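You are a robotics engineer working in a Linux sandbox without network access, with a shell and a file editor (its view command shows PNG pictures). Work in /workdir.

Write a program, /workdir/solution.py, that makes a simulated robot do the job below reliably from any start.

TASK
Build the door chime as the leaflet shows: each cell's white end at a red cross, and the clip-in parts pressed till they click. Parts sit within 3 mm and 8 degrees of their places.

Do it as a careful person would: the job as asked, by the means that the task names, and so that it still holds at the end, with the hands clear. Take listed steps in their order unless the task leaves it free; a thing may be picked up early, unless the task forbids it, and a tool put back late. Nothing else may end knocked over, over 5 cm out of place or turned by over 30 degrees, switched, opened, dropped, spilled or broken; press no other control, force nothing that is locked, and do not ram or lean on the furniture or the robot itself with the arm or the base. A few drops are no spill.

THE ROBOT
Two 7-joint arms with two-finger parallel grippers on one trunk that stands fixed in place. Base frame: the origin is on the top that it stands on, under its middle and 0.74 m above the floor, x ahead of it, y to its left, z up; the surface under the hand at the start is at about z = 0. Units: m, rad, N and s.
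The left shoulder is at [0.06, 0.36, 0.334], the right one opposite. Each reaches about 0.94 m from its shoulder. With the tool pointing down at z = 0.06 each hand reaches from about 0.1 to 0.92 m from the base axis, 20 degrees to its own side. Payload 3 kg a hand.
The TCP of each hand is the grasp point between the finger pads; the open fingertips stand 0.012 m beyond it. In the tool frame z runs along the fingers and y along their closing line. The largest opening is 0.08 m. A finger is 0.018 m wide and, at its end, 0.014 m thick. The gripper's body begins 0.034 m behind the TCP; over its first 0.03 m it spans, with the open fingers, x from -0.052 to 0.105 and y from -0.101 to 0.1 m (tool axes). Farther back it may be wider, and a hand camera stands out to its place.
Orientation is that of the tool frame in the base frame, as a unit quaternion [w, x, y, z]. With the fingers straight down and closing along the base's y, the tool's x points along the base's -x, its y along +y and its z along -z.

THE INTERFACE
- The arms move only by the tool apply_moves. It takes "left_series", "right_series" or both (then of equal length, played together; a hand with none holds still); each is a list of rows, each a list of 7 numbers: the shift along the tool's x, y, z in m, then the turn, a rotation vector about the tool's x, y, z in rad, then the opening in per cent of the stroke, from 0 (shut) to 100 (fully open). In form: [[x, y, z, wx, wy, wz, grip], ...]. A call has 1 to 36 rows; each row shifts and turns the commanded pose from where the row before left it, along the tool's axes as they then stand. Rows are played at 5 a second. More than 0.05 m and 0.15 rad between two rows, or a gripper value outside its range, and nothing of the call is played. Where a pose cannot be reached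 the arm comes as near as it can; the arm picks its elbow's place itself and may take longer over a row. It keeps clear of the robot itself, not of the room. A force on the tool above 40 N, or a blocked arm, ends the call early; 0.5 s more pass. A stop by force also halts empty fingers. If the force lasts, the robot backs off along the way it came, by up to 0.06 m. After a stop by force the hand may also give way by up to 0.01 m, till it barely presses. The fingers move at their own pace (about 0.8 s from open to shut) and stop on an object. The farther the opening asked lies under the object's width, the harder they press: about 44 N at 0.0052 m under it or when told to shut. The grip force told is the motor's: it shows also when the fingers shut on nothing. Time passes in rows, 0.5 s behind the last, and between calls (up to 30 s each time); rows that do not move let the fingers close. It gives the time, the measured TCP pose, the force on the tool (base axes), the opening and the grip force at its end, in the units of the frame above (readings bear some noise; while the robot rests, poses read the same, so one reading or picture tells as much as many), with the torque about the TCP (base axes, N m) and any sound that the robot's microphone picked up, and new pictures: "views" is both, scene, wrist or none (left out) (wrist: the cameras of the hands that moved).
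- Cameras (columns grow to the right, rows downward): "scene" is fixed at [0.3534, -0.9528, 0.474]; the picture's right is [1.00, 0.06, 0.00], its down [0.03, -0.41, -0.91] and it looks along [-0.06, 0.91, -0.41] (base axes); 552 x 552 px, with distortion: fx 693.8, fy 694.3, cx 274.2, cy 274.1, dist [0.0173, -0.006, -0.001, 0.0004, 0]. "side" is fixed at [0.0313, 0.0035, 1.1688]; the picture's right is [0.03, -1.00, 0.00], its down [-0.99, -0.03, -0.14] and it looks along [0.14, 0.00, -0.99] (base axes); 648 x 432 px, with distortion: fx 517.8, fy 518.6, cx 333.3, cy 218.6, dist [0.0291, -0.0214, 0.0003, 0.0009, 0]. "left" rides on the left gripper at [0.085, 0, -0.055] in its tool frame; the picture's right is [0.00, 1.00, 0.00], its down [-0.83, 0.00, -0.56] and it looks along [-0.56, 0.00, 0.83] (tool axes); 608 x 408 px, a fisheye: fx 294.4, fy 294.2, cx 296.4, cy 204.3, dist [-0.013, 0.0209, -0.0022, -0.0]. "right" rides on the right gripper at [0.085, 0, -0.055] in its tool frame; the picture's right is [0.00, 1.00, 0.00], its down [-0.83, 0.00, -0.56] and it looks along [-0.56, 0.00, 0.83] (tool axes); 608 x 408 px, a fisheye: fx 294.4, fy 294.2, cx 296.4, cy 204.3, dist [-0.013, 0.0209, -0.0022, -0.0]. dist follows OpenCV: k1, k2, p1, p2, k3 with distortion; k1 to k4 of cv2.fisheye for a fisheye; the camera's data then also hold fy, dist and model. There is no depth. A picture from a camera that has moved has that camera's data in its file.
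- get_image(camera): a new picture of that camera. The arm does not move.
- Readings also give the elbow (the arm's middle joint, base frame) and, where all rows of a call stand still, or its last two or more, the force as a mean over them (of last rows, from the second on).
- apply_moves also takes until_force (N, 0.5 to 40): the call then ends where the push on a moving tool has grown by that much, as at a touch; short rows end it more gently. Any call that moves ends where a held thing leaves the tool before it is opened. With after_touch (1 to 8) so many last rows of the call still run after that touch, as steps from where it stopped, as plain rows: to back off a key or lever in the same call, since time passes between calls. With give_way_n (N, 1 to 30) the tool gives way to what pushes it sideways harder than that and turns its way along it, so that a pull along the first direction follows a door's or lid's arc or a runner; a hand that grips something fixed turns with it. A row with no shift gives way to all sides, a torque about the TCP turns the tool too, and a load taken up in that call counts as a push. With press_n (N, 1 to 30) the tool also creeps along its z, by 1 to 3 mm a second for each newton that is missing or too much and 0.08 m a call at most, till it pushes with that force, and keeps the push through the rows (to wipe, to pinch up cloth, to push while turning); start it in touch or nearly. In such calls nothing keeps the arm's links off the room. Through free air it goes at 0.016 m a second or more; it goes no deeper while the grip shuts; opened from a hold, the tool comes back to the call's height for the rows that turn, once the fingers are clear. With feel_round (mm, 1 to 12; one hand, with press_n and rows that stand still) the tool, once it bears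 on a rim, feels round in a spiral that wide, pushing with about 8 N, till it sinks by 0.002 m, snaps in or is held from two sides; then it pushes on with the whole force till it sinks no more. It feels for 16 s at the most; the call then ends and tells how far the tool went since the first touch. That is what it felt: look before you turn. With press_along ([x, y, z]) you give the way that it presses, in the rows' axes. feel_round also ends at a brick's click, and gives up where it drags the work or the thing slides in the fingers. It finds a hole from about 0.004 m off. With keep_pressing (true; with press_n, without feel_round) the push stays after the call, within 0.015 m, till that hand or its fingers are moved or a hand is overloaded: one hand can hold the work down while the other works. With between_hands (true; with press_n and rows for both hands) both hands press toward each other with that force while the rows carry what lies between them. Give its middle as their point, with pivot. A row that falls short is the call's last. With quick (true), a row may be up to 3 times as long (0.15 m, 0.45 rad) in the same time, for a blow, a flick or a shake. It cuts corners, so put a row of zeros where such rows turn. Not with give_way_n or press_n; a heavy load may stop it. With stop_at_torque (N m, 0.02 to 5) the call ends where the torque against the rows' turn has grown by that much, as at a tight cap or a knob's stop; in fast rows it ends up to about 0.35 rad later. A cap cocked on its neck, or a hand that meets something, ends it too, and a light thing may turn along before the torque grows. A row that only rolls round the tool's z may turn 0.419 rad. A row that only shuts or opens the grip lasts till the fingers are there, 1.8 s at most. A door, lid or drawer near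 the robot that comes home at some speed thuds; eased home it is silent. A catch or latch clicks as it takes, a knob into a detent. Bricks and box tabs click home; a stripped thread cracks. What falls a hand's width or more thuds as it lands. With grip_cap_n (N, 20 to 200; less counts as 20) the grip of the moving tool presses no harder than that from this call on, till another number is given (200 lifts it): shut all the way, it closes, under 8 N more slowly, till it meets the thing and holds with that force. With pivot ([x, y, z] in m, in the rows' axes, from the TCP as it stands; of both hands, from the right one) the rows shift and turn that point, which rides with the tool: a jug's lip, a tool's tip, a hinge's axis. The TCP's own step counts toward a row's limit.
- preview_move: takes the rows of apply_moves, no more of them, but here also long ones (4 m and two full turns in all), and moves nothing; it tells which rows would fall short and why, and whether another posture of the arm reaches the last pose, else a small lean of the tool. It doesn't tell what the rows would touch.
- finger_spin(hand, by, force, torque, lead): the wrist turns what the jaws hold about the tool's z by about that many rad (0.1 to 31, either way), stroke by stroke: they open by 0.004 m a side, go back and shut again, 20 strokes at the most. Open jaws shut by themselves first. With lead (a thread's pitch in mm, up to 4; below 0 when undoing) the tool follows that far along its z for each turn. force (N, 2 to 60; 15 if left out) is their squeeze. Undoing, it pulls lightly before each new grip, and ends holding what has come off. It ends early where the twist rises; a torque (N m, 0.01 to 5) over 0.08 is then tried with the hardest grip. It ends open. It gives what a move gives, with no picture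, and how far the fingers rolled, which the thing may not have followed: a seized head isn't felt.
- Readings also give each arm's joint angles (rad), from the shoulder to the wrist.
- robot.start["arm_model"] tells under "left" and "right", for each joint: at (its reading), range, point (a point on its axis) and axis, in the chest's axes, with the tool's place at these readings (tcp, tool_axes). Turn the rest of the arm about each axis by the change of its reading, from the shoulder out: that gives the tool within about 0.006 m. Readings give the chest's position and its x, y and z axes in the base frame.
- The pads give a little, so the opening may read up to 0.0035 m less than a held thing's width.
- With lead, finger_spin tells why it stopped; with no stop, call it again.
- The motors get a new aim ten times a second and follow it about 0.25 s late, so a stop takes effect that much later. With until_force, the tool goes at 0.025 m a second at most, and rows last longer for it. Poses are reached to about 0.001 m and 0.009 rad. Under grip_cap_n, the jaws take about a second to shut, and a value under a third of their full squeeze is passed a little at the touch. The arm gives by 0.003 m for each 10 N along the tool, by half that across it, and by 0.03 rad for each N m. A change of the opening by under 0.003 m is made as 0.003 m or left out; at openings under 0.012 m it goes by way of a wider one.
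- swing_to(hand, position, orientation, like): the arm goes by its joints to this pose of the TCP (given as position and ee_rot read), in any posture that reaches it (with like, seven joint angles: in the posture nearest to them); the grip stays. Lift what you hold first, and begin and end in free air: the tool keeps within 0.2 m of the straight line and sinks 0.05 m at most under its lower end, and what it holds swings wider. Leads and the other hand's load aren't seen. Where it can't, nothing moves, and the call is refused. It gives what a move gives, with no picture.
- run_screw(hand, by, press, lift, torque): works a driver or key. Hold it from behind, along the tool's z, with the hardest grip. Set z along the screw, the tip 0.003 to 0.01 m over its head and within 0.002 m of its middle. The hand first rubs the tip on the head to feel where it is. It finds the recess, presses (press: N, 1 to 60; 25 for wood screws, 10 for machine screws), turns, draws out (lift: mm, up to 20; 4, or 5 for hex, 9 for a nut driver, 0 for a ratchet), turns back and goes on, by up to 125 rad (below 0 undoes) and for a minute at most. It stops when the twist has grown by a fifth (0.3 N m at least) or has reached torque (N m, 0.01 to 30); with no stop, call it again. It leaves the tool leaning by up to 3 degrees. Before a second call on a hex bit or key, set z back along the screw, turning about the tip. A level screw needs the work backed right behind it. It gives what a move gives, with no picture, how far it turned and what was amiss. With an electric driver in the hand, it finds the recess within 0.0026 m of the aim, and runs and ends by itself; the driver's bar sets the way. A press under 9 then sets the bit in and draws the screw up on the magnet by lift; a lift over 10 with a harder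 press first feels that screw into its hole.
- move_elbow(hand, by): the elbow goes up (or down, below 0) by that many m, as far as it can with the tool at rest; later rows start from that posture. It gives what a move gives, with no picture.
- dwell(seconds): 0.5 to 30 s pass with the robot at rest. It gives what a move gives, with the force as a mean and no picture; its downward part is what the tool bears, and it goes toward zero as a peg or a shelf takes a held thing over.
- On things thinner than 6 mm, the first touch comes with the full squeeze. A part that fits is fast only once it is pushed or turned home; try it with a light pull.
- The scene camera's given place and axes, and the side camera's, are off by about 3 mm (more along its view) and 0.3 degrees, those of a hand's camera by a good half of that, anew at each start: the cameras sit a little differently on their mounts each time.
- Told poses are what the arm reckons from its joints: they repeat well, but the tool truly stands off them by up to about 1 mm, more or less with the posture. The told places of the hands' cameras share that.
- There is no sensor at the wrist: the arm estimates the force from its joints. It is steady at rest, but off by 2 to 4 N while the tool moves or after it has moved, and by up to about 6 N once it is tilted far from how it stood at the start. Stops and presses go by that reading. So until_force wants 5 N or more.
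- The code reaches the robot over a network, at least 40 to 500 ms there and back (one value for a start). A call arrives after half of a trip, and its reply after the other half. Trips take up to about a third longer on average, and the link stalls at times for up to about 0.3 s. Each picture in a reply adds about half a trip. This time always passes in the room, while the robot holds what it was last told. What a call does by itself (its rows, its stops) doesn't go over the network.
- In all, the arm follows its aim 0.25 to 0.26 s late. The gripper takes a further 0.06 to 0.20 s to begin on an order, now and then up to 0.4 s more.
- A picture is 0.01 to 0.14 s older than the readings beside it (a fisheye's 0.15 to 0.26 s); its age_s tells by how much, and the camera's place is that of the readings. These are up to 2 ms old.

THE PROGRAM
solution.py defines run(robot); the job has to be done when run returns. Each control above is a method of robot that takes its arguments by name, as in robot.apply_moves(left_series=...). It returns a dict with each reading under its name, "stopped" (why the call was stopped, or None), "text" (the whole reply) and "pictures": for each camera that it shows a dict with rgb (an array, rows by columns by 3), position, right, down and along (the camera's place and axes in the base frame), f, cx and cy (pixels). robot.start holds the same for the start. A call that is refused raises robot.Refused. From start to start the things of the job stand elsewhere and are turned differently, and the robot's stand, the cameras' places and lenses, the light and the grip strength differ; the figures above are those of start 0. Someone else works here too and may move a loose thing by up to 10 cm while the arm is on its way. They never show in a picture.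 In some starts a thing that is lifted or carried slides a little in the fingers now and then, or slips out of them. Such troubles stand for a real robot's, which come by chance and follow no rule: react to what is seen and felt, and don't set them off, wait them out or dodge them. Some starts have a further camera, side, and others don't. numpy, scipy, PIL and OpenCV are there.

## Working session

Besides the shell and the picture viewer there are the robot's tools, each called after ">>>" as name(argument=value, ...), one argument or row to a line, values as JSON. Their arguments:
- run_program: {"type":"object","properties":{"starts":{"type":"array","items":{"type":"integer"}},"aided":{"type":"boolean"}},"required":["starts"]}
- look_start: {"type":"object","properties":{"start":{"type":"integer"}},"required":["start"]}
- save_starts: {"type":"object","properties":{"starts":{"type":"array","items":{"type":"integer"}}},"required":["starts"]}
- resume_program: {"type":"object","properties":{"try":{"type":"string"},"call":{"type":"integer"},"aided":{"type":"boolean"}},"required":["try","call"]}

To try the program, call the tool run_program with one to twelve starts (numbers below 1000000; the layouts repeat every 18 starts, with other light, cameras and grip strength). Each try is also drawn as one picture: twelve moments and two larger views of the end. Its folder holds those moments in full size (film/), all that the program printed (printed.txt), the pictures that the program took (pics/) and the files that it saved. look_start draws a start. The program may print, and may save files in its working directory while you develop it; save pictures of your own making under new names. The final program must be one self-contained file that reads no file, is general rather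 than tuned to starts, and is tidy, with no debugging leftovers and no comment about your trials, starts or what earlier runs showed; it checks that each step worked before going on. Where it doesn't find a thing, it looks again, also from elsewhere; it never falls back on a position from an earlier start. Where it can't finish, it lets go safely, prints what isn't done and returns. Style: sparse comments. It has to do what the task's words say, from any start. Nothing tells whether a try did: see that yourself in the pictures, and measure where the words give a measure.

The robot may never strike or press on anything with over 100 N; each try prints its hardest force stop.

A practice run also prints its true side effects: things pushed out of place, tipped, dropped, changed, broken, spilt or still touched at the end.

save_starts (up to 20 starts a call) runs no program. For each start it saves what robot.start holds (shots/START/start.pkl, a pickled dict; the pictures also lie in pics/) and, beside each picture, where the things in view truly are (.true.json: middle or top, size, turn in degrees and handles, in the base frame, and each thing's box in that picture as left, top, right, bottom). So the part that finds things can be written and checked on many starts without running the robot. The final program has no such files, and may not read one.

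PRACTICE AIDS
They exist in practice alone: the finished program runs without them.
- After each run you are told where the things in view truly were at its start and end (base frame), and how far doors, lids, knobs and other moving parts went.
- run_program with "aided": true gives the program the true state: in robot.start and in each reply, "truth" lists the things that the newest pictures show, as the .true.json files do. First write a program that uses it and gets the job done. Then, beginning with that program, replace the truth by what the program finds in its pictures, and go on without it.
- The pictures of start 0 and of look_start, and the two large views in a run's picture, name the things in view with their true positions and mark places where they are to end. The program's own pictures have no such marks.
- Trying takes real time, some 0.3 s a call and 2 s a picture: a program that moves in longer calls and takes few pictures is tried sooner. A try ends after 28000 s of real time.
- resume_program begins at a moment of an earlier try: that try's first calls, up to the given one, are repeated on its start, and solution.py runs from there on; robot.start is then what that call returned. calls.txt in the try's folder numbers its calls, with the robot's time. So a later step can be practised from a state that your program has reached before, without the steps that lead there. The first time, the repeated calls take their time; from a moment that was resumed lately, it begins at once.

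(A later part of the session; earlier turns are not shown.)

View /workdir/v/a.png

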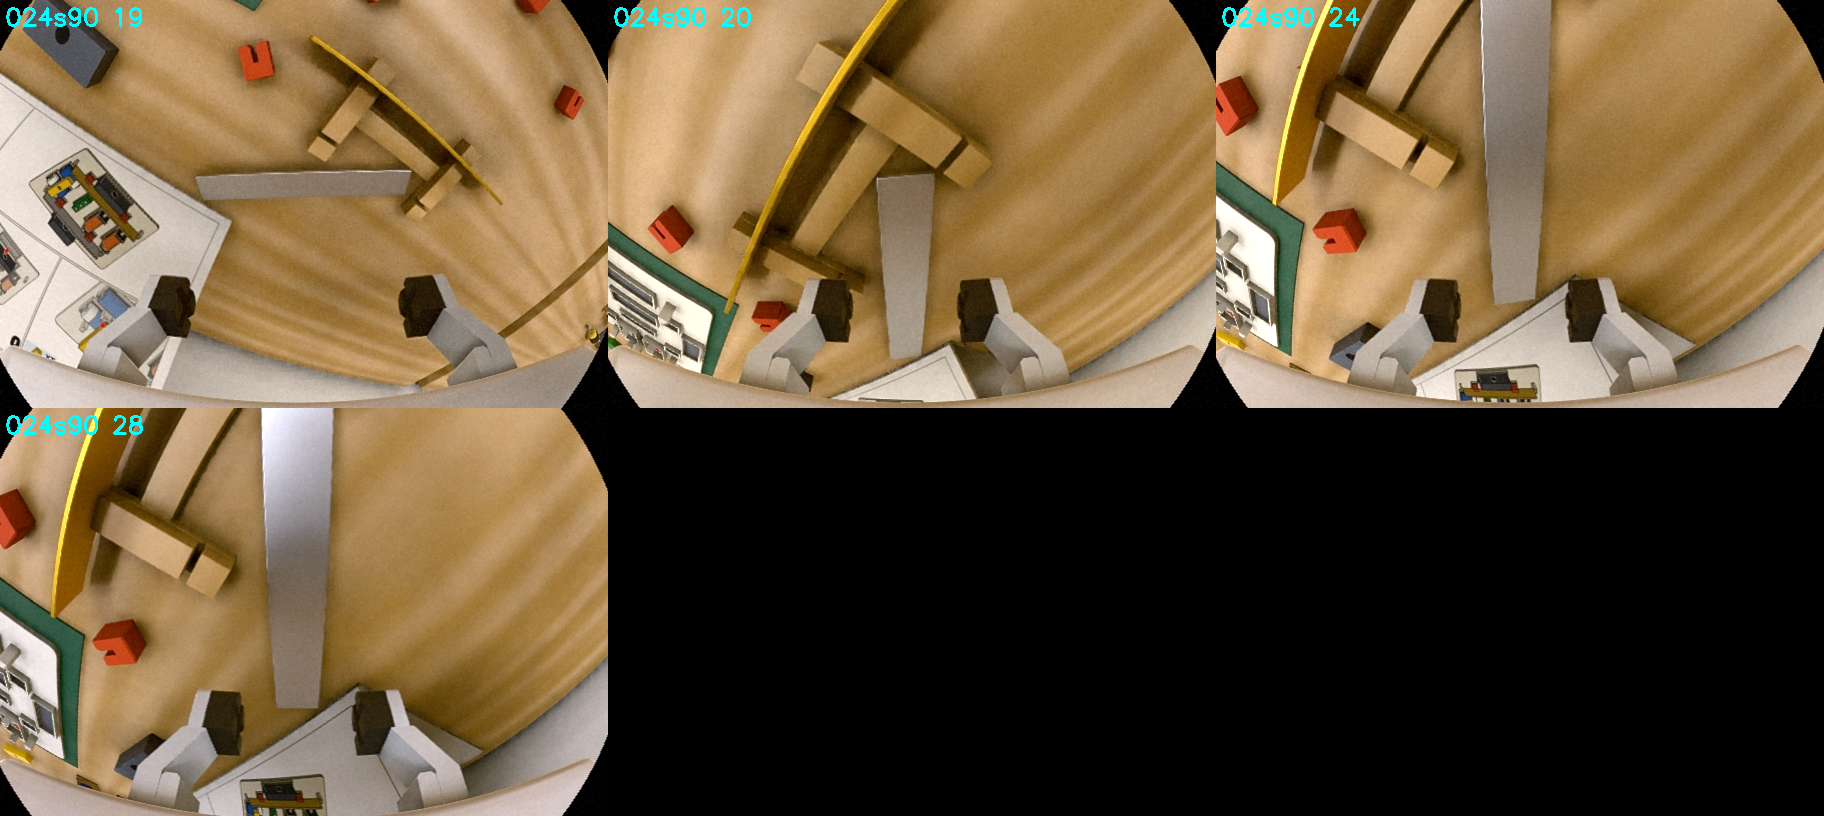

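```bash
cd /workdir && cat > sb.py <<'EOF'
"""summary of a bars run: per drop, the truth and what followed"""
import sys,re,ast
for run in sys.argv[1:]:
    print('==',run); tr={}; last=None; spots=[]; out=[]; v=''
    for l in open(f'runs/{run}/log.txt'):
        w=l.split()
        if len(w)<2: continue
        t=w[0]
        if w[1]=='truth':
            d=ast.literal_eval(l[l.index('{'):]); tr[d['name']]=d; continue
        if w[1].startswith('[v'): v=w[1][2:-1]; continue
        if w[1]=='FORCED': kind=' '.join(w[3:6]); continue
        if w[1]=='spot': spots.append('%s:%.2f'%(v,float(w[2]))); continue
        def T(k):
            d=tr.get(k); return d and '[%s] y%d t%d'%(' '.join('%d'%round(x*1e3) for x in d['centre']),d['yaw'],d['tilt'])
        if spots: print('    spots',' '.join(spots[:7]),'..%d'%len(spots)); spots=[]
        s=' '.join(w[1:])
        if s.startswith('bar pose'): print(t,v,s[4:],'| truth',T('short tone bar'),T('long tone bar'))
        elif s.startswith('measured') and float(w[2])<.57: print(t,v,s[:60])
        elif s.startswith('move'): print(t,'  ',w[1+1],w[5],'seat' if w[-2]=='True' else 'pass' if w[-1]=='True' else 'lay')
        elif s.startswith('PRINT'): print(t,v,s[6:70].replace('; trying again',''), T('short tone bar') if 'to be seen' in s else '')
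        elif s.startswith('at part') and abs(float(w[5]))>1.6: print(t,v,s[:30])
        elif 'passed its limit' in s and s.startswith('stop:'): print(t,'40N',s[-24:])
EOF
python sb.py 024_start{91,92,93,94} | cut -c1-150 | grep -v "forced drop"
```

```text
== 024_start91
91.2    short left seat
    spots 017:0.92 ..1
120.8 019 pose (482.1 444.2 16.5 mm) -96.8 -10.1 0.000208 | truth [482 445 16] y83 t91 [450 505 19] y-90 t0
120.8    short left pass
    spots 024:0.35 025:0.24 026:0.34 027:0.32 028:0.32 029:0.21 030:0.47 ..23
273.6 046 no short tone bar is to be seen [431 275 13] y-101 t91
    spots 047:0.30 048:0.23 049:0.41 050:0.36 051:0.44 052:0.33 053:0.42 ..23
390.8 069 no short tone bar is to be seen [431 275 13] y-101 t91
    spots 070:0.33 071:0.26 072:0.40 073:0.38 074:0.44 075:0.33 076:0.41 ..23
515.3 092 no short tone bar is to be seen [431 275 13] y-101 t91
    spots 093:0.34 094:0.23 095:0.45 096:0.34 097:0.43 098:0.35 099:0.42 ..23
637.5    long left seat
    spots 119:0.96 ..1
666.4 121 pose (388.2 369.1 14.8 mm) 74.6 -3.68 0.409 | truth [431 275 13] y-101 t91 [388 370 15] y75 t63
666.4    long left lay
699.2 125 pose (189.1 760.9 11.9 mm) 59.9 0.17 1 | truth [432 275 13] y-101 t91 [188 761 13] y60 t0
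699.2    long left seat
    spots 128:0.98 ..1
738.4 130 pose (339.6 335.3 23.3 mm) 96.2 -5.44 0.995 | truth [432 275 13] y-101 t91 [339 336 23] y-84 t6
738.4    long right lay
780.6    long right seat
791.6 133 the long tone bar did not come along 
    spots 134:0.97 ..1
804.5 136 pose (489.3 -302.9 11.7 mm) 90 0 1 | truth [432 275 13] y-101 t91 [490 -303 13] y-90 t0
804.5    long left seat
    spots 139:1.00 ..1
878.2 141 pose (324.5 307.7 20.9 mm) 105 0.581 1 | truth [432 275 13] y-101 t91 [326 309 25] y104 t0
== 024_start92
112.4    short left seat
    spots 017:0.90 ..1
147.3 019 pose (429.7 93.5 27.0 mm) 89.7 8.84 0.988 | truth [430 91 27] y89 t10 [400 155 19] y-90 t0
147.3    short right seat
    spots 022:0.63 ..1
186.5 024 pose (393.6 11.1 14.6 mm) 90 0 1 | truth [394 11 15] y-90 t0 [400 155 19] y-90 t0
186.5    short right seat
    spots 027:0.46 028:0.46 029:0.58 ..3
239.0 031 pose (404.7 -46.0 6.7 mm) 104 0.693 2.22e-16 | truth [405 -46 6] y104 t103 [400 155 19] y-90 t0
239.0    short left pass
    spots 036:0.51 037:0.43 038:0.69 ..3
321.8 040 pose (409.7 -39.2 8.6 mm) 58 -5.07 0.000182 | truth [410 -39 9] y-122 t90 [400 155 19] y-90 t0
321.8    short left pass
343.2 041 at part [0.2 -0.5 1.7 mm | 0.1
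    spots 045:0.98 ..1
410.0 047 pose (419.8 104.7 15.3 mm) 85.1 0.274 0.000306 | truth [420 105 17] y85 t90 [400 155 19] y-90 t0
410.0    short right pass
    spots 052:0.90 ..1
477.0 054 pose (395.5 34.5 1.5 mm) 120 0 0 | truth [396 34 3] y121 t91 [400 155 19] y-90 t0
481.4    long right seat
    spots 058:0.97 ..1
523.2 060 measured 0 <(305.6 -19.2 25.2 mm) -5.83 0.0216>
532.5 061 pose (305.6 -17.6 21.1 mm) 107 -5.46 0.995 | truth [396 34 3] y121 t91 [306 -20 23] y107 t6
532.5    long right seat
    spots 064:0.93 ..1
584.7 066 pose (363.4 92.6 4.4 mm) -95.5 1.37 0.000107 | truth [395 34 3] y120 t91 [363 92 5] y-95 t90
584.7    short right pass
607.1 067 at part [0.1 -0.5 2.9 mm | 0.1
607.1 067 the fingers met something on their way to the short tone bar; tr 
628.9 070 pose (403.9 19.0 1.5 mm) 120 0 0 | truth [395 34 3] y120 t91 [363 92 5] y-95 t90
628.9    short left pass
654.5 071 at part [-0.1 -0.1 2.8 mm | -0
654.5 071 the fingers met something on their way to the short tone bar; tr 
669.7 074 pose (403.9 19.5 1.5 mm) 120 0 0 | truth [395 34 3] y120 t91 [363 92 5] y-95 t90
669.7    short right pass
691.4 075 at part [0.1 -0.2 2.8 mm | -0.
691.4 075 the fingers met something on their way to the short tone bar; tr 
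706.0 078 pose (402.2 22.5 1.5 mm) 120 0 0 | truth [395 34 3] y120 t91 [363 92 5] y-95 t90
706.0    short left pass
730.2 079 at part [0.4 0.0 2.5 mm | 0.1 
730.2 079 the fingers met something on their way to the short tone bar; tr 
744.5 082 pose (402.2 21.9 1.5 mm) 120 0 0 | truth [395 34 3] y120 t91 [363 92 5] y-95 t90
744.5    short right pass
770.0 083 the right arm stopped: stopped in row 9 (right hand): the held t 
    spots 084:0.88 ..1
781.8 086 pose (406.5 30.8 1.5 mm) 119 0 0 | truth [407 31 3] y119 t90 [351 93 4] y-93 t97
781.8    short left pass
807.9 087 at part [0.3 0.4 2.7 mm | -0.2
807.9 087 the fingers met something on their way to the short tone bar; tr 
824.2 090 pose (406.7 30.8 1.5 mm) 119 0 0 | truth [407 31 3] y119 t90 [351 93 4] y-93 t97
824.2    short right pass
846.4 091 at part [0.4 0.2 3.0 mm | -0.2
846.4 091 the fingers met something on their way to the short tone bar; tr 
== 024_start93
91.2    short left seat
    spots 017:0.92 ..1
120.9 019 pose (381.8 215.9 4.4 mm) 53.2 -1.96 2.26e-05 | truth [382 215 5] y53 t89 [450 305 19] y-90 t0
120.9    short right lay
178.4 023 pose (549.8 -439.4 1.5 mm) 60 0 0 | truth [550 -440 2] y60 t90 [450 305 19] y-90 t0
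178.4    short right pass
    spots 028:0.39 029:0.44 030:0.80 ..3
243.6 032 pose (421.3 124.9 19.8 mm) 82.5 -3.8 0.998 | truth [422 124 21] y-97 t4 [450 305 19] y-90 t0
243.6    short left seat
    spots 035:0.94 ..1
274.5 037 pose (477.4 288.1 28.3 mm) 81.6 -0.147 1 | truth [478 288 28] y82 t0 [450 305 19] y-90 t0
274.5    short left seat
    spots 040:0.55 ..1
307.1 042 measured 0 False
312.1 043 pose (389.0 65.9 27.7 mm) 131 -0.718 1 | truth [387 66 26] y-49 t0 [450 305 19] y-90 t0
312.1    short left seat
    spots 046:0.84 ..1
347.6 048 measured 0 <(457.2 59.9 -18.8 mm) 4.44 0.959>
356.8 049 measured 0 <(453.7 124.0 -10.4 mm) 2.49 0.863>
365.9 050 measured 0 <(452.7 131.0 -12.0 mm) 2.9 0.888>
365.9 050 the short tone bar is not where it was 
    spots 051:0.85 ..1
382.7 053 measured 0 <(457.6 62.8 -19.5 mm) 4.54 0.957>
391.9 054 pose (463.2 56.6 1.5 mm) 96.8 0 0 | truth [463 55 3] y97 t94 [450 305 19] y-90 t0
446.9 060 no way to bring the short tone bar to its place 
458.1 062 measured 0 <(453.0 43.3 -13.4 mm) 3.22 0.993>
464.8 063 measured 0 <(452.4 92.1 -10.4 mm) 2.67 0.95>
476.0 064 pose (463.1 56.2 1.5 mm) 96.6 0 0 | truth [463 55 3] y97 t94 [450 305 19] y-90 t0
476.0 064 no way to bring the short tone bar to its place 
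489.7 066 measured 0 <(452.9 44.8 -13.3 mm) 3.24 0.993>
494.8 067 measured 0 <(452.3 95.0 -10.3 mm) 2.73 0.948>
504.3 068 pose (463.3 56.2 1.5 mm) 96.8 0 0 | truth [463 55 3] y97 t94 [450 305 19] y-90 t0
504.3 068 no way to bring the short tone bar to its place 
514.5    long left seat
    spots 072:0.96 ..1
547.9 074 pose (361.7 139.6 10.9 mm) 104 -5.16 0.000154 | truth [463 55 3] y97 t94 [361 139 11] y105 t91
547.9    long right pass
570.9 075 at part [0.4 -0.6 1.9 mm | 0.1
    spots 079:0.94 ..1
621.7 081 pose (325.3 64.4 22.9 mm) 119 6.09 0.000699 | truth [463 55 3] y97 t94 [324 64 22] y-61 t83
621.7    long right pass
    spots 086:0.98 ..1
689.8 088 pose (413.4 227.3 15.7 mm) 75.1 -1.54 1 | truth [463 55 3] y97 t94 [414 227 17] y75 t2
689.8    long left seat
    spots 091:0.95 ..1
725.8 093 pose (366.5 132.1 11.9 mm) -72.1 5.48 4.37e-05 | truth [463 55 3] y97 t94 [366 132 12] y-72 t92
725.8    long right pass
    spots 098:0.94 ..1
799.2 100 pose (390.3 218.0 5.5 mm) -120 2.03 0.000127 | truth [463 55 3] y97 t94 [390 218 5] y60 t89
== 024_start94
94.6    short left seat
    spots 017:0.54 018:0.36 019:0.85 ..3
127.5 021 measured 0 False
135.9 022 measured 0 <(243.1 17.0 3.0 mm) -0.163 0.4>
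144.4 023 measured 0 <(244.6 31.3 5.2 mm) -1.73 0.176>
144.4 023 the short tone bar is not where it was 
    spots 024:0.46 025:0.27 026:0.84 ..3
168.2 028 measured 0 False
183.1 029 measured 0 <(243.5 19.2 3.6 mm) 0.0573 0.448>
194.3 030 measured 0 <(243.8 26.2 4.2 mm) -0.265 0.399>
194.3 030 the short tone bar is not where it was 
    spots 031:0.45 032:0.26 033:0.48 034:0.23 035:0.34 036:0.17 037:0.23 ..29
370.9 059 no short tone bar is to be seen [409 120 22] y77 t6
    spots 060:0.37 061:0.33 062:0.44 063:0.36 064:0.42 065:0.12 066:0.21 ..29
541.5 088 no short tone bar is to be seen [409 120 22] y77 t6
    spots 089:0.49 090:0.33 091:0.43 092:0.36 093:0.44 094:0.11 095:0.22 ..29
716.9    long left seat
    spots 121:0.93 ..1
749.4 123 pose (420.3 238.6 4.3 mm) 115 -1.64 0.000151 | truth [418 119 11] y74 t89 [420 238 6] y116 t84
749.4    long right pass
766.2 124 at part [1.3 0.3 7.4 mm | -0.1
766.2 124 the fingers met something on their way to the long tone bar; try 
796.6 127 pose (420.0 238.4 4.4 mm) 115 -1.75 0.000325 | truth [418 119 11] y75 t89 [420 238 6] y116 t84
796.6    long right pass
815.7 128 at part [1.3 1.0 7.9 mm | -0.1
815.7 128 the fingers met something on their way to the long tone bar; try 
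843.8 131 pose (419.9 238.1 4.1 mm) 115 -1.64 0.000168 | truth [418 119 11] y76 t89 [420 239 6] y115 t84
843.8    long left pass
    spots 136:0.94 ..1
916.9 138 pose (398.1 226.8 16.8 mm) 97 -2.74 0.999 | truth [418 119 11] y76 t89 [398 227 19] y-83 t3
```

```bash
cd /workdir && python sb.py 024_start{95,96,97,98,99,100,101} | cut -c1-135 | grep -v "forced drop" | awk '!/spots [0-9]*:[01]\.[6-9][0-9] \.\.1/ && !/spots [0-9]*:1.00/'
```

```text
== 024_start95
92.8    short left seat
122.2 019 pose (486.6 399.2 22.0 mm) 79 6.78 0.993 | truth [487 399 23] y79 t7 [450 505 19] y-90 t0
122.2    short left seat
155.8 024 measured 0 False
160.9 025 pose (449.0 364.1 6.0 mm) 64.9 -3.3 0.000358 | truth [449 364 7] y-115 t90 [450 506 19] y-90 t0
160.9    short left lay
193.7 029 pose (311.0 700.2 1.5 mm) 59.9 0 0 | truth [311 700 2] y-120 t90 [450 506 19] y-90 t0
193.7    short left pass
    spots 034:0.38 035:0.40 036:0.54 037:0.27 038:0.38 039:0.18 040:0.35 ..7
    spots 041:0.46 042:0.35 043:0.47 044:0.47 045:0.33 046:0.35 047:0.36 ..15
343.8 055 no short tone bar is to be seen [404 280 14] y66 t92
    spots 056:0.41 057:0.29 058:0.48 059:0.44 060:0.51 061:0.28 062:0.31 ..23
463.0 078 no short tone bar is to be seen [404 280 14] y66 t92
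    spots 079:0.41 080:0.26 081:0.48 082:0.44 083:0.49 084:0.29 085:0.30 ..23
574.1 101 no short tone bar is to be seen [404 280 14] y66 t92
    spots 102:0.43 103:0.26 104:0.49 105:0.43 106:0.51 107:0.29 108:0.32 ..23
699.5    long left seat
728.1 130 pose (440.9 486.9 26.8 mm) 76.5 -9.94e-15 1 | truth [404 280 14] y66 t92 [442 486 28] y76 t0
728.1    long left seat
783.6 135 pose (372.7 322.1 12.7 mm) -89.1 6.2 0.000415 | truth [405 280 14] y66 t92 [372 322 13] y-89 t90
783.6    long right pass
880.0 141 pose (441.6 -29.1 5.4 mm) -12.8 3.36 0.000893 | truth [405 280 14] y66 t92 [441 -30 8] y166 t78
== 024_start96
94.3    short left seat
    spots 017:0.28 018:0.46 019:0.48 020:0.33 021:0.31 022:0.06 023:0.06 ..29
300.7 045 no short tone bar is to be seen [355 82 14] y69 t92
    spots 046:0.33 047:0.43 048:0.40 049:0.37 050:0.38 051:0.06 052:0.07 ..29
508.2 074 no short tone bar is to be seen [355 82 14] y69 t92
    spots 075:0.29 076:0.44 077:0.35 078:0.37 079:0.39 080:0.06 081:0.06 ..29
728.3    long left seat
779.0 109 pose (303.4 137.7 24.4 mm) 75.5 1.9 0.999 | truth [355 82 14] y69 t92 [304 138 27] y76 t1
779.0    long right seat
829.3 114 pose (349.6 200.6 14.9 mm) -59.7 -2.37 0.000258 | truth [360 82 14] y70 t83 [350 200 16] y-60 t82
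== 024_start97
110.2    short left seat
148.6 019 pose (485.5 66.7 5.0 mm) 41.1 -2.67 0.000187 | truth [486 67 6] y41 t91 [450 203 19] y-90 t0
148.6    short left lay
181.0 023 pose (491.7 440.3 1.5 mm) 30.5 0 0 | truth [491 440 2] y30 t90 [450 203 19] y-90 t0
181.0    short left pass
289.1 030 pose (503.8 208.8 27.7 mm) 88 1.74e-14 1 | truth [504 209 28] y-92 t180 [450 203 19] y-90 t0
289.1    short left seat
339.5 035 pose (445.6 60.4 13.9 mm) 101 0.337 1 | truth [446 60 15] y101 t180 [450 203 19] y-90 t0
339.5    short right seat
399.2 040 pose (505.6 162.8 15.9 mm) -81.8 0.09 3.41e-06 | truth [506 163 17] y-82 t90 [450 203 19] y-90 t0
399.2    short left lay
447.0 044 pose (490.9 440.3 1.5 mm) 89.5 0 0 | truth [491 440 2] y-91 t90 [450 203 19] y-90 t0
447.0    short left pass
    spots 049:0.26 050:0.41 051:0.27 052:0.23 053:0.26 054:0.07 055:0.16 ..28
670.2    long right seat
716.8 082 pose (302.1 -27.7 14.7 mm) -118 0.0266 7.62e-07 | truth [396 -53 14] y54 t90 [302 -27 15] y62 t90
716.8    long left pass
794.3 089 pose (336.2 16.8 12.8 mm) 70.1 -6.62 0.000184 | truth [396 -53 14] y54 t90 [336 17 13] y-110 t92
== 024_start98
104.6    short left seat
140.5 019 pose (417.2 37.6 12.4 mm) 77 3.26 5.08e-05 | truth [417 38 13] y77 t91 [400 155 19] y-90 t0
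140.5    short left lay
184.9 023 pose (489.8 359.6 1.5 mm) 90.4 0 0 | truth [489 360 2] y90 t90 [400 155 19] y-90 t0
184.9    short right pass
257.0 030 pose (434.0 -44.8 9.7 mm) 73.7 -0.747 0.529 | truth [434 -45 10] y74 t127 [400 155 19] y-90 t0
257.0    short left lay
268.7 031 at part [0.0 0.5 2.8 mm | 0.3 
268.7 031 the fingers met something on their way to the short tone bar; tr 
280.9 034 pose (434.3 -44.5 10.0 mm) 73.9 -0.833 0.532 | truth [434 -45 10] y74 t127 [400 155 19] y-90 t0
280.9    short right lay
304.3 035 at part [0.2 0.1 2.6 mm | 0.3 
304.3 035 the fingers met something on their way to the short tone bar; tr 
322.1 038 pose (433.7 -44.8 10.4 mm) 73.7 -0.97 0.537 | truth [434 -45 10] y74 t127 [400 155 19] y-90 t0
322.1    short right lay
334.9 039 at part [0.8 0.4 2.7 mm | 0.2 
334.9 039 the fingers met something on their way to the short tone bar; tr 
346.9 042 pose (433.9 -44.8 10.4 mm) 73.3 -1.25 0.531 | truth [434 -45 10] y74 t127 [400 155 19] y-90 t0
346.9    short left lay
370.3 043 at part [-0.3 -0.3 3.2 mm | -0
370.3 043 the fingers met something on their way to the short tone bar; tr 
382.4 046 pose (434.7 -44.2 10.1 mm) 73.8 -0.934 0.532 | truth [434 -45 10] y74 t127 [400 155 19] y-90 t0
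382.4    short left lay
398.4 047 at part [0.1 0.4 2.9 mm | 0.3 
398.4 047 the fingers met something on their way to the short tone bar; tr 
421.0 050 pose (433.9 -43.9 11.0 mm) 73.5 -1.05 0.541 | truth [434 -45 10] y74 t127 [400 155 19] y-90 t0
421.0    short right lay
433.1 051 at part [0.7 0.4 2.4 mm | 0.1 
433.1 051 the fingers met something on their way to the short tone bar; tr 
445.5 054 pose (433.9 -43.9 10.9 mm) 73.5 -1.18 0.541 | truth [434 -45 10] y74 t127 [400 155 19] y-90 t0
445.5    short right lay
457.3 055 at part [-0.4 0.3 2.7 mm | 0.1
457.3 055 the fingers met something on their way to the short tone bar; tr 
473.5 058 pose (433.5 -44.5 11.4 mm) 73.6 -0.767 0.54 | truth [434 -45 10] y74 t127 [400 155 19] y-90 t0
473.5    short left lay
495.9 059 at part [0.3 0.1 2.4 mm | -0.2
510.6    long left seat
538.7 066 pose (328.9 47.0 17.8 mm) 85.2 -2.84 0.999 | truth [490 359 65] y60 t179 [400 155 19] y-90 t0
538.7    long right seat
576.7 071 pose (353.1 23.3 6.9 mm) 100 -2.76 0.000201 | truth [490 359 65] y60 t179 [400 155 19] y-90 t0
576.7    long left lay
613.3 075 pose (609.7 301.5 1.5 mm) 89.8 0 0 | truth [490 359 65] y60 t179 [400 155 19] y-90 t0
613.3    long left pass
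687.2 082 pose (350.4 32.7 6.3 mm) 112 -2.64 0.000172 | truth [490 359 65] y60 t179 [400 155 19] y-90 t0
687.2    long left lay
721.2 086 pose (610.0 299.9 1.5 mm) 120 0 0 | truth [490 359 65] y60 t179 [400 155 19] y-90 t0
721.2    long left pass
733.2 087 the long tone bar did not come along 
744.8 090 pose (606.0 305.9 1.5 mm) 126 0 0 | truth [490 359 65] y60 t179 [400 155 19] y-90 t0
744.8    long left pass
812.4 097 pose (369.3 118.7 11.7 mm) 105 -0.178 1 | truth [490 359 65] y60 t179 [400 155 19] y-90 t0
== 024_start99
109.2    short left seat
124.0 015 the short tone bar did not come along 
140.0 018 pose (499.7 253.2 19.3 mm) 90 0 1 | truth [500 253 19] y-90 t0 [450 255 19] y-90 t0
140.0    short right seat
192.8 023 pose (503.3 240.2 13.0 mm) -116 6.98 0.000244 | truth [502 241 13] y63 t93 [450 255 19] y-90 t0
192.8    short left lay
216.8 027 pose (470.8 499.6 1.5 mm) 60.3 0 0 | truth [470 499 2] y60 t90 [450 255 19] y-90 t0
216.8    short left pass
285.5 034 pose (452.4 75.1 14.7 mm) 97.4 0.505 1 | truth [453 75 15] y-83 t0 [450 255 19] y-90 t0
285.5    short left seat
330.1 039 pose (464.5 126.6 12.5 mm) -103 -3.21 2.48e-06 | truth [465 127 13] y77 t91 [450 255 19] y-90 t0
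330.1    short left lay
367.2 043 pose (469.9 499.8 1.5 mm) 90.1 0 0 | truth [469 500 2] y90 t90 [450 255 19] y-90 t0
367.2    short left pass
436.6 050 pose (469.4 201.4 16.7 mm) 85.6 0.204 0.000287 | truth [469 202 17] y-95 t90 [450 255 19] y-90 t0
436.6    short right pass
504.6 057 pose (474.3 69.9 1.5 mm) 125 0 0 | truth [474 71 3] y-55 t91 [450 255 19] y-90 t0
509.1    long left seat
538.3 063 measured 0 <(338.7 -17.9 28.9 mm) -1.51 0.0487>
542.8 064 pose (338.8 -15.9 25.6 mm) 105 -1.69 1 | truth [474 71 3] y-55 t91 [339 -15 27] y105 t2
542.8    long left seat
577.2 069 measured 0 <(324.7 11.6 35.5 mm) 5.93 0.0578>
583.1 070 pose (324.0 11.6 31.8 mm) 117 5.78 0.995 | truth [474 71 3] y-55 t91 [325 12 33] y-63 t6
583.1    long left seat
619.0 075 measured 0 <(340.6 93.2 24.9 mm) -5.1 7.19e-16>
626.7 076 pose (340.3 90.2 20.9 mm) 92.8 -4.98 0.996 | truth [474 71 3] y-55 t91 [341 92 22] y93 t5
626.7    long right seat
681.6 081 pose (456.3 165.5 14.6 mm) -94.1 -3.59 1.79e-06 | truth [474 71 3] y-55 t91 [456 166 15] y-94 t90
708.4 084 no way to bring the short tone bar to its place 
718.3 086 measured 0.562 <(481.7 59.8 3.9 mm) 0.677 0.0347>
723.3 087 pose (474.5 70.2 1.5 mm) 125 0 0 | truth [474 71 3] y-55 t91 [456 166 15] y-94 t90
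723.3 087 no way to bring the short tone bar to its place 
735.8 089 pose (480.2 62.0 1.5 mm) 126 0 0 | truth [474 71 3] y-55 t91 [456 166 15] y-94 t90
735.8 089 no way to bring the short tone bar to its place 
746.3 091 measured 0.562 <(481.7 61.1 3.9 mm) 0.486 0.0168>
751.5 092 pose (475.0 70.2 1.5 mm) 126 0 0 | truth [474 71 3] y-55 t91 [456 166 15] y-94 t90
751.5 092 no way to bring the short tone bar to its place 
763.7 094 pose (480.3 62.0 1.5 mm) 126 0 0 | truth [474 71 3] y-55 t91 [456 166 15] y-94 t90
763.7 094 no way to bring the short tone bar to its place 
774.0 096 measured 0.56 <(481.8 59.5 4.4 mm) 0.579 0.0179>
780.9 097 pose (481.6 60.8 1.5 mm) 125 0 0 | truth [474 71 3] y-55 t91 [456 166 15] y-94 t90
780.9 097 no way to bring the short tone bar to its place 
796.7 099 pose (482.7 58.5 1.5 mm) 126 0 0 | truth [474 71 3] y-55 t91 [456 166 15] y-94 t90
796.7 099 no way to bring the short tone bar to its place 
809.3 101 measured 0.563 <(482.0 59.8 4.1 mm) 0.97 0.0175>
815.8 102 pose (479.3 63.9 1.5 mm) 125 0 0 | truth [474 71 3] y-55 t91 [456 166 15] y-94 t90
815.8 102 no way to bring the short tone bar to its place 
832.4 104 pose (480.6 61.7 1.5 mm) 125 0 0 | truth [474 71 3] y-55 t91 [456 166 15] y-94 t90
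832.4 104 no way to bring the short tone bar to its place 
== 024_start100
98.3    short left seat
138.0 019 pose (396.2 230.9 19.1 mm) -126 9.91 0.00153 | truth [398 230 20] y54 t104 [350 255 19] y-90 t0
138.0    short left lay
165.7 023 pose (450.1 520.5 1.5 mm) 59.8 0 0 | truth [450 520 2] y60 t90 [350 255 19] y-90 t0
165.7    short left pass
    spots 028:0.49 029:0.30 030:0.88 ..3
254.5 032 measured 0 <(321.9 24.8 32.6 mm) -4 0.632>
260.2 033 pose (315.7 37.1 25.5 mm) 90.4 -4.05 0.997 | truth [315 31 24] y90 t4 [350 255 19] y-90 t0
260.2    short right seat
310.4 038 pose (417.7 225.6 20.8 mm) 93.3 5.47 0.995 | truth [417 226 21] y-87 t6 [350 255 19] y-90 t0
310.4    short right seat
385.9 043 pose (379.8 234.5 27.1 mm) 93.5 0.00059 1 | truth [380 234 28] y94 t0 [350 255 19] y-90 t0
385.9    short right seat
439.7 048 pose (418.7 256.3 10.2 mm) -63.8 -6.5 8.05e-05 | truth [418 256 12] y-64 t87 [350 255 19] y-90 t0
439.7    short right lay
487.0 052 pose (430.4 -581.6 1.5 mm) 119 0 0 | truth [430 -582 2] y-61 t90 [350 255 19] y-90 t0
487.0    short right pass
500.9 053 at part [0.3 0.3 4.0 mm | 0.1 
500.9 053 the fingers met something on their way to the short tone bar; tr 
514.0    long right seat
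556.2 060 pose (307.2 187.4 12.2 mm) 109 -0.716 1 | truth [376 -546 2] y-61 t90 [307 187 14] y109 t1
556.2    long right seat
602.8 065 pose (234.2 81.7 21.4 mm) 103 -5.7 0.995 | truth [376 -546 2] y-61 t90 [234 80 23] y-77 t6
602.8    long right seat
658.6 070 pose (392.2 262.2 16.2 mm) -54.5 0.455 6.23e-06 | truth [376 -546 2] y-61 t90 [392 262 17] y126 t90
658.6    long right pass
787.0 076 pose (416.8 -22.9 1.5 mm) 136 0 0 | truth [376 -546 2] y-61 t90 [417 -23 3] y-44 t91
787.0    long left pass
816.2 077 at part [0.7 0.3 3.2 mm | -0.1
816.2 077 the fingers met something on their way to the long tone bar; try 
832.5 080 pose (417.1 -23.0 1.5 mm) 136 0 0 | truth [376 -546 2] y-61 t90 [417 -23 3] y-44 t91
832.5    long right pass
846.6 080 no way for the right arm 
== 024_start101
94.5    short left seat
127.6 019 pose (499.1 127.5 15.6 mm) -70 -0.223 7.51e-06 | truth [499 128 17] y110 t90 [450 155 19] y-90 t0
127.6    short left lay
153.6 023 pose (549.5 420.2 1.5 mm) 120 0 0 | truth [550 420 2] y120 t90 [450 155 19] y-90 t0
153.6    short left pass
179.5 024 the left arm stopped: stopped (left hand): the held thing left t 
196.8 027 pose (501.5 -92.1 7.8 mm) 176 4.57 0.000172 | truth [485 -90 10] y-5 t84 [450 155 19] y-90 t0
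196.8    short right lay
228.5 031 pose (393.0 -599.3 1.5 mm) 0.15 0 0 | truth [393 -599 2] y0 t90 [450 155 19] y-90 t0
228.5    short right pass
    spots 036:0.32 037:0.33 038:0.33 039:0.47 040:0.34 041:0.25 042:0.34 ..21
374.4 056 no short tone bar is to be seen [443 -56 7] y-79 t102
    spots 057:0.34 058:0.37 059:0.45 060:0.34 061:0.41 062:0.24 063:0.38 ..21
461.0 077 no short tone bar is to be seen [443 -56 7] y-79 t102
    spots 078:0.33 079:0.38 080:0.44 081:0.32 082:0.42 083:0.25 084:0.37 ..21
545.6 098 no short tone bar is to be seen [443 -56 7] y-79 t102
    spots 099:0.32 100:0.35 101:0.44 102:0.33 103:0.38 104:0.24 105:0.36 ..21
638.2    long left seat
673.8 125 pose (291.2 -53.0 12.6 mm) 129 -4.76 3.21e-05 | truth [444 -56 7] y-80 t102 [291 -52 13] y129 t94
673.8    long right pass
744.7 132 pose (414.6 95.8 12.8 mm) 84.6 -0.524 1 | truth [444 -56 7] y-81 t102 [415 96 14] y-95 t1
744.7    long right seat
791.4 137 pose (263.4 -44.4 8.3 mm) -119 -0.0522 1.57e-07 | truth [444 -56 7] y-81 t102 [263 -44 9] y61 t90
```

```bash
cd /workdir; ls; wc -l src/*.py; cat build.sh
```

```text
__pycache__
ba.py
build.sh
bundle.py
cal.py
dev.py
e1.py
ed.py
exp
fake.py
fake0.py
fb.py
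fb2.py
fb3.py
fb4.py
fk.sh
gt.py
ho.py
kin0.py
l2.sh
lb.sh
lg.sh
lib0.py
m_parts.py
m_plate.py
m_plate2.py
m_plate3.py
mksub.py
mktruth.py
nw.py
pb.py
pd.py
picks.py
pics
plan_test.py
plate_fit.pkl
plate_fit3.pkl
pt.py
runs
sb.py
shots
show.py
show2.py
solution.py
src
src_bak1
src_bak2
src_bak3
src_bak4
src_bak5
src_bak6
src_bak7
src_bak8
src_bak9
start0
t1.py
t2.py
t3.py
t4.py
t5.py
t6.py
truth.py
v
vis.py
x.py
   133 src/a_geom.py
   124 src/b_models.py
   239 src/c_view.py
   117 src/c_wfind.py
   228 src/c_xchart.py
    86 src/d_arm.py
   119 src/e_room.py
   292 src/f_move.py
   111 src/g_grips.py
   209 src/h_bench.py
   118 src/i_plan.py
   551 src/j_work.py
  2327 total
#!/bin/bash
# build.sh [extra files]: joins the sources (and an experiment) into solution.py
cat src/*.py "$@" > solution.py; python -m py_compile solution.py && wc -l solution.py
```

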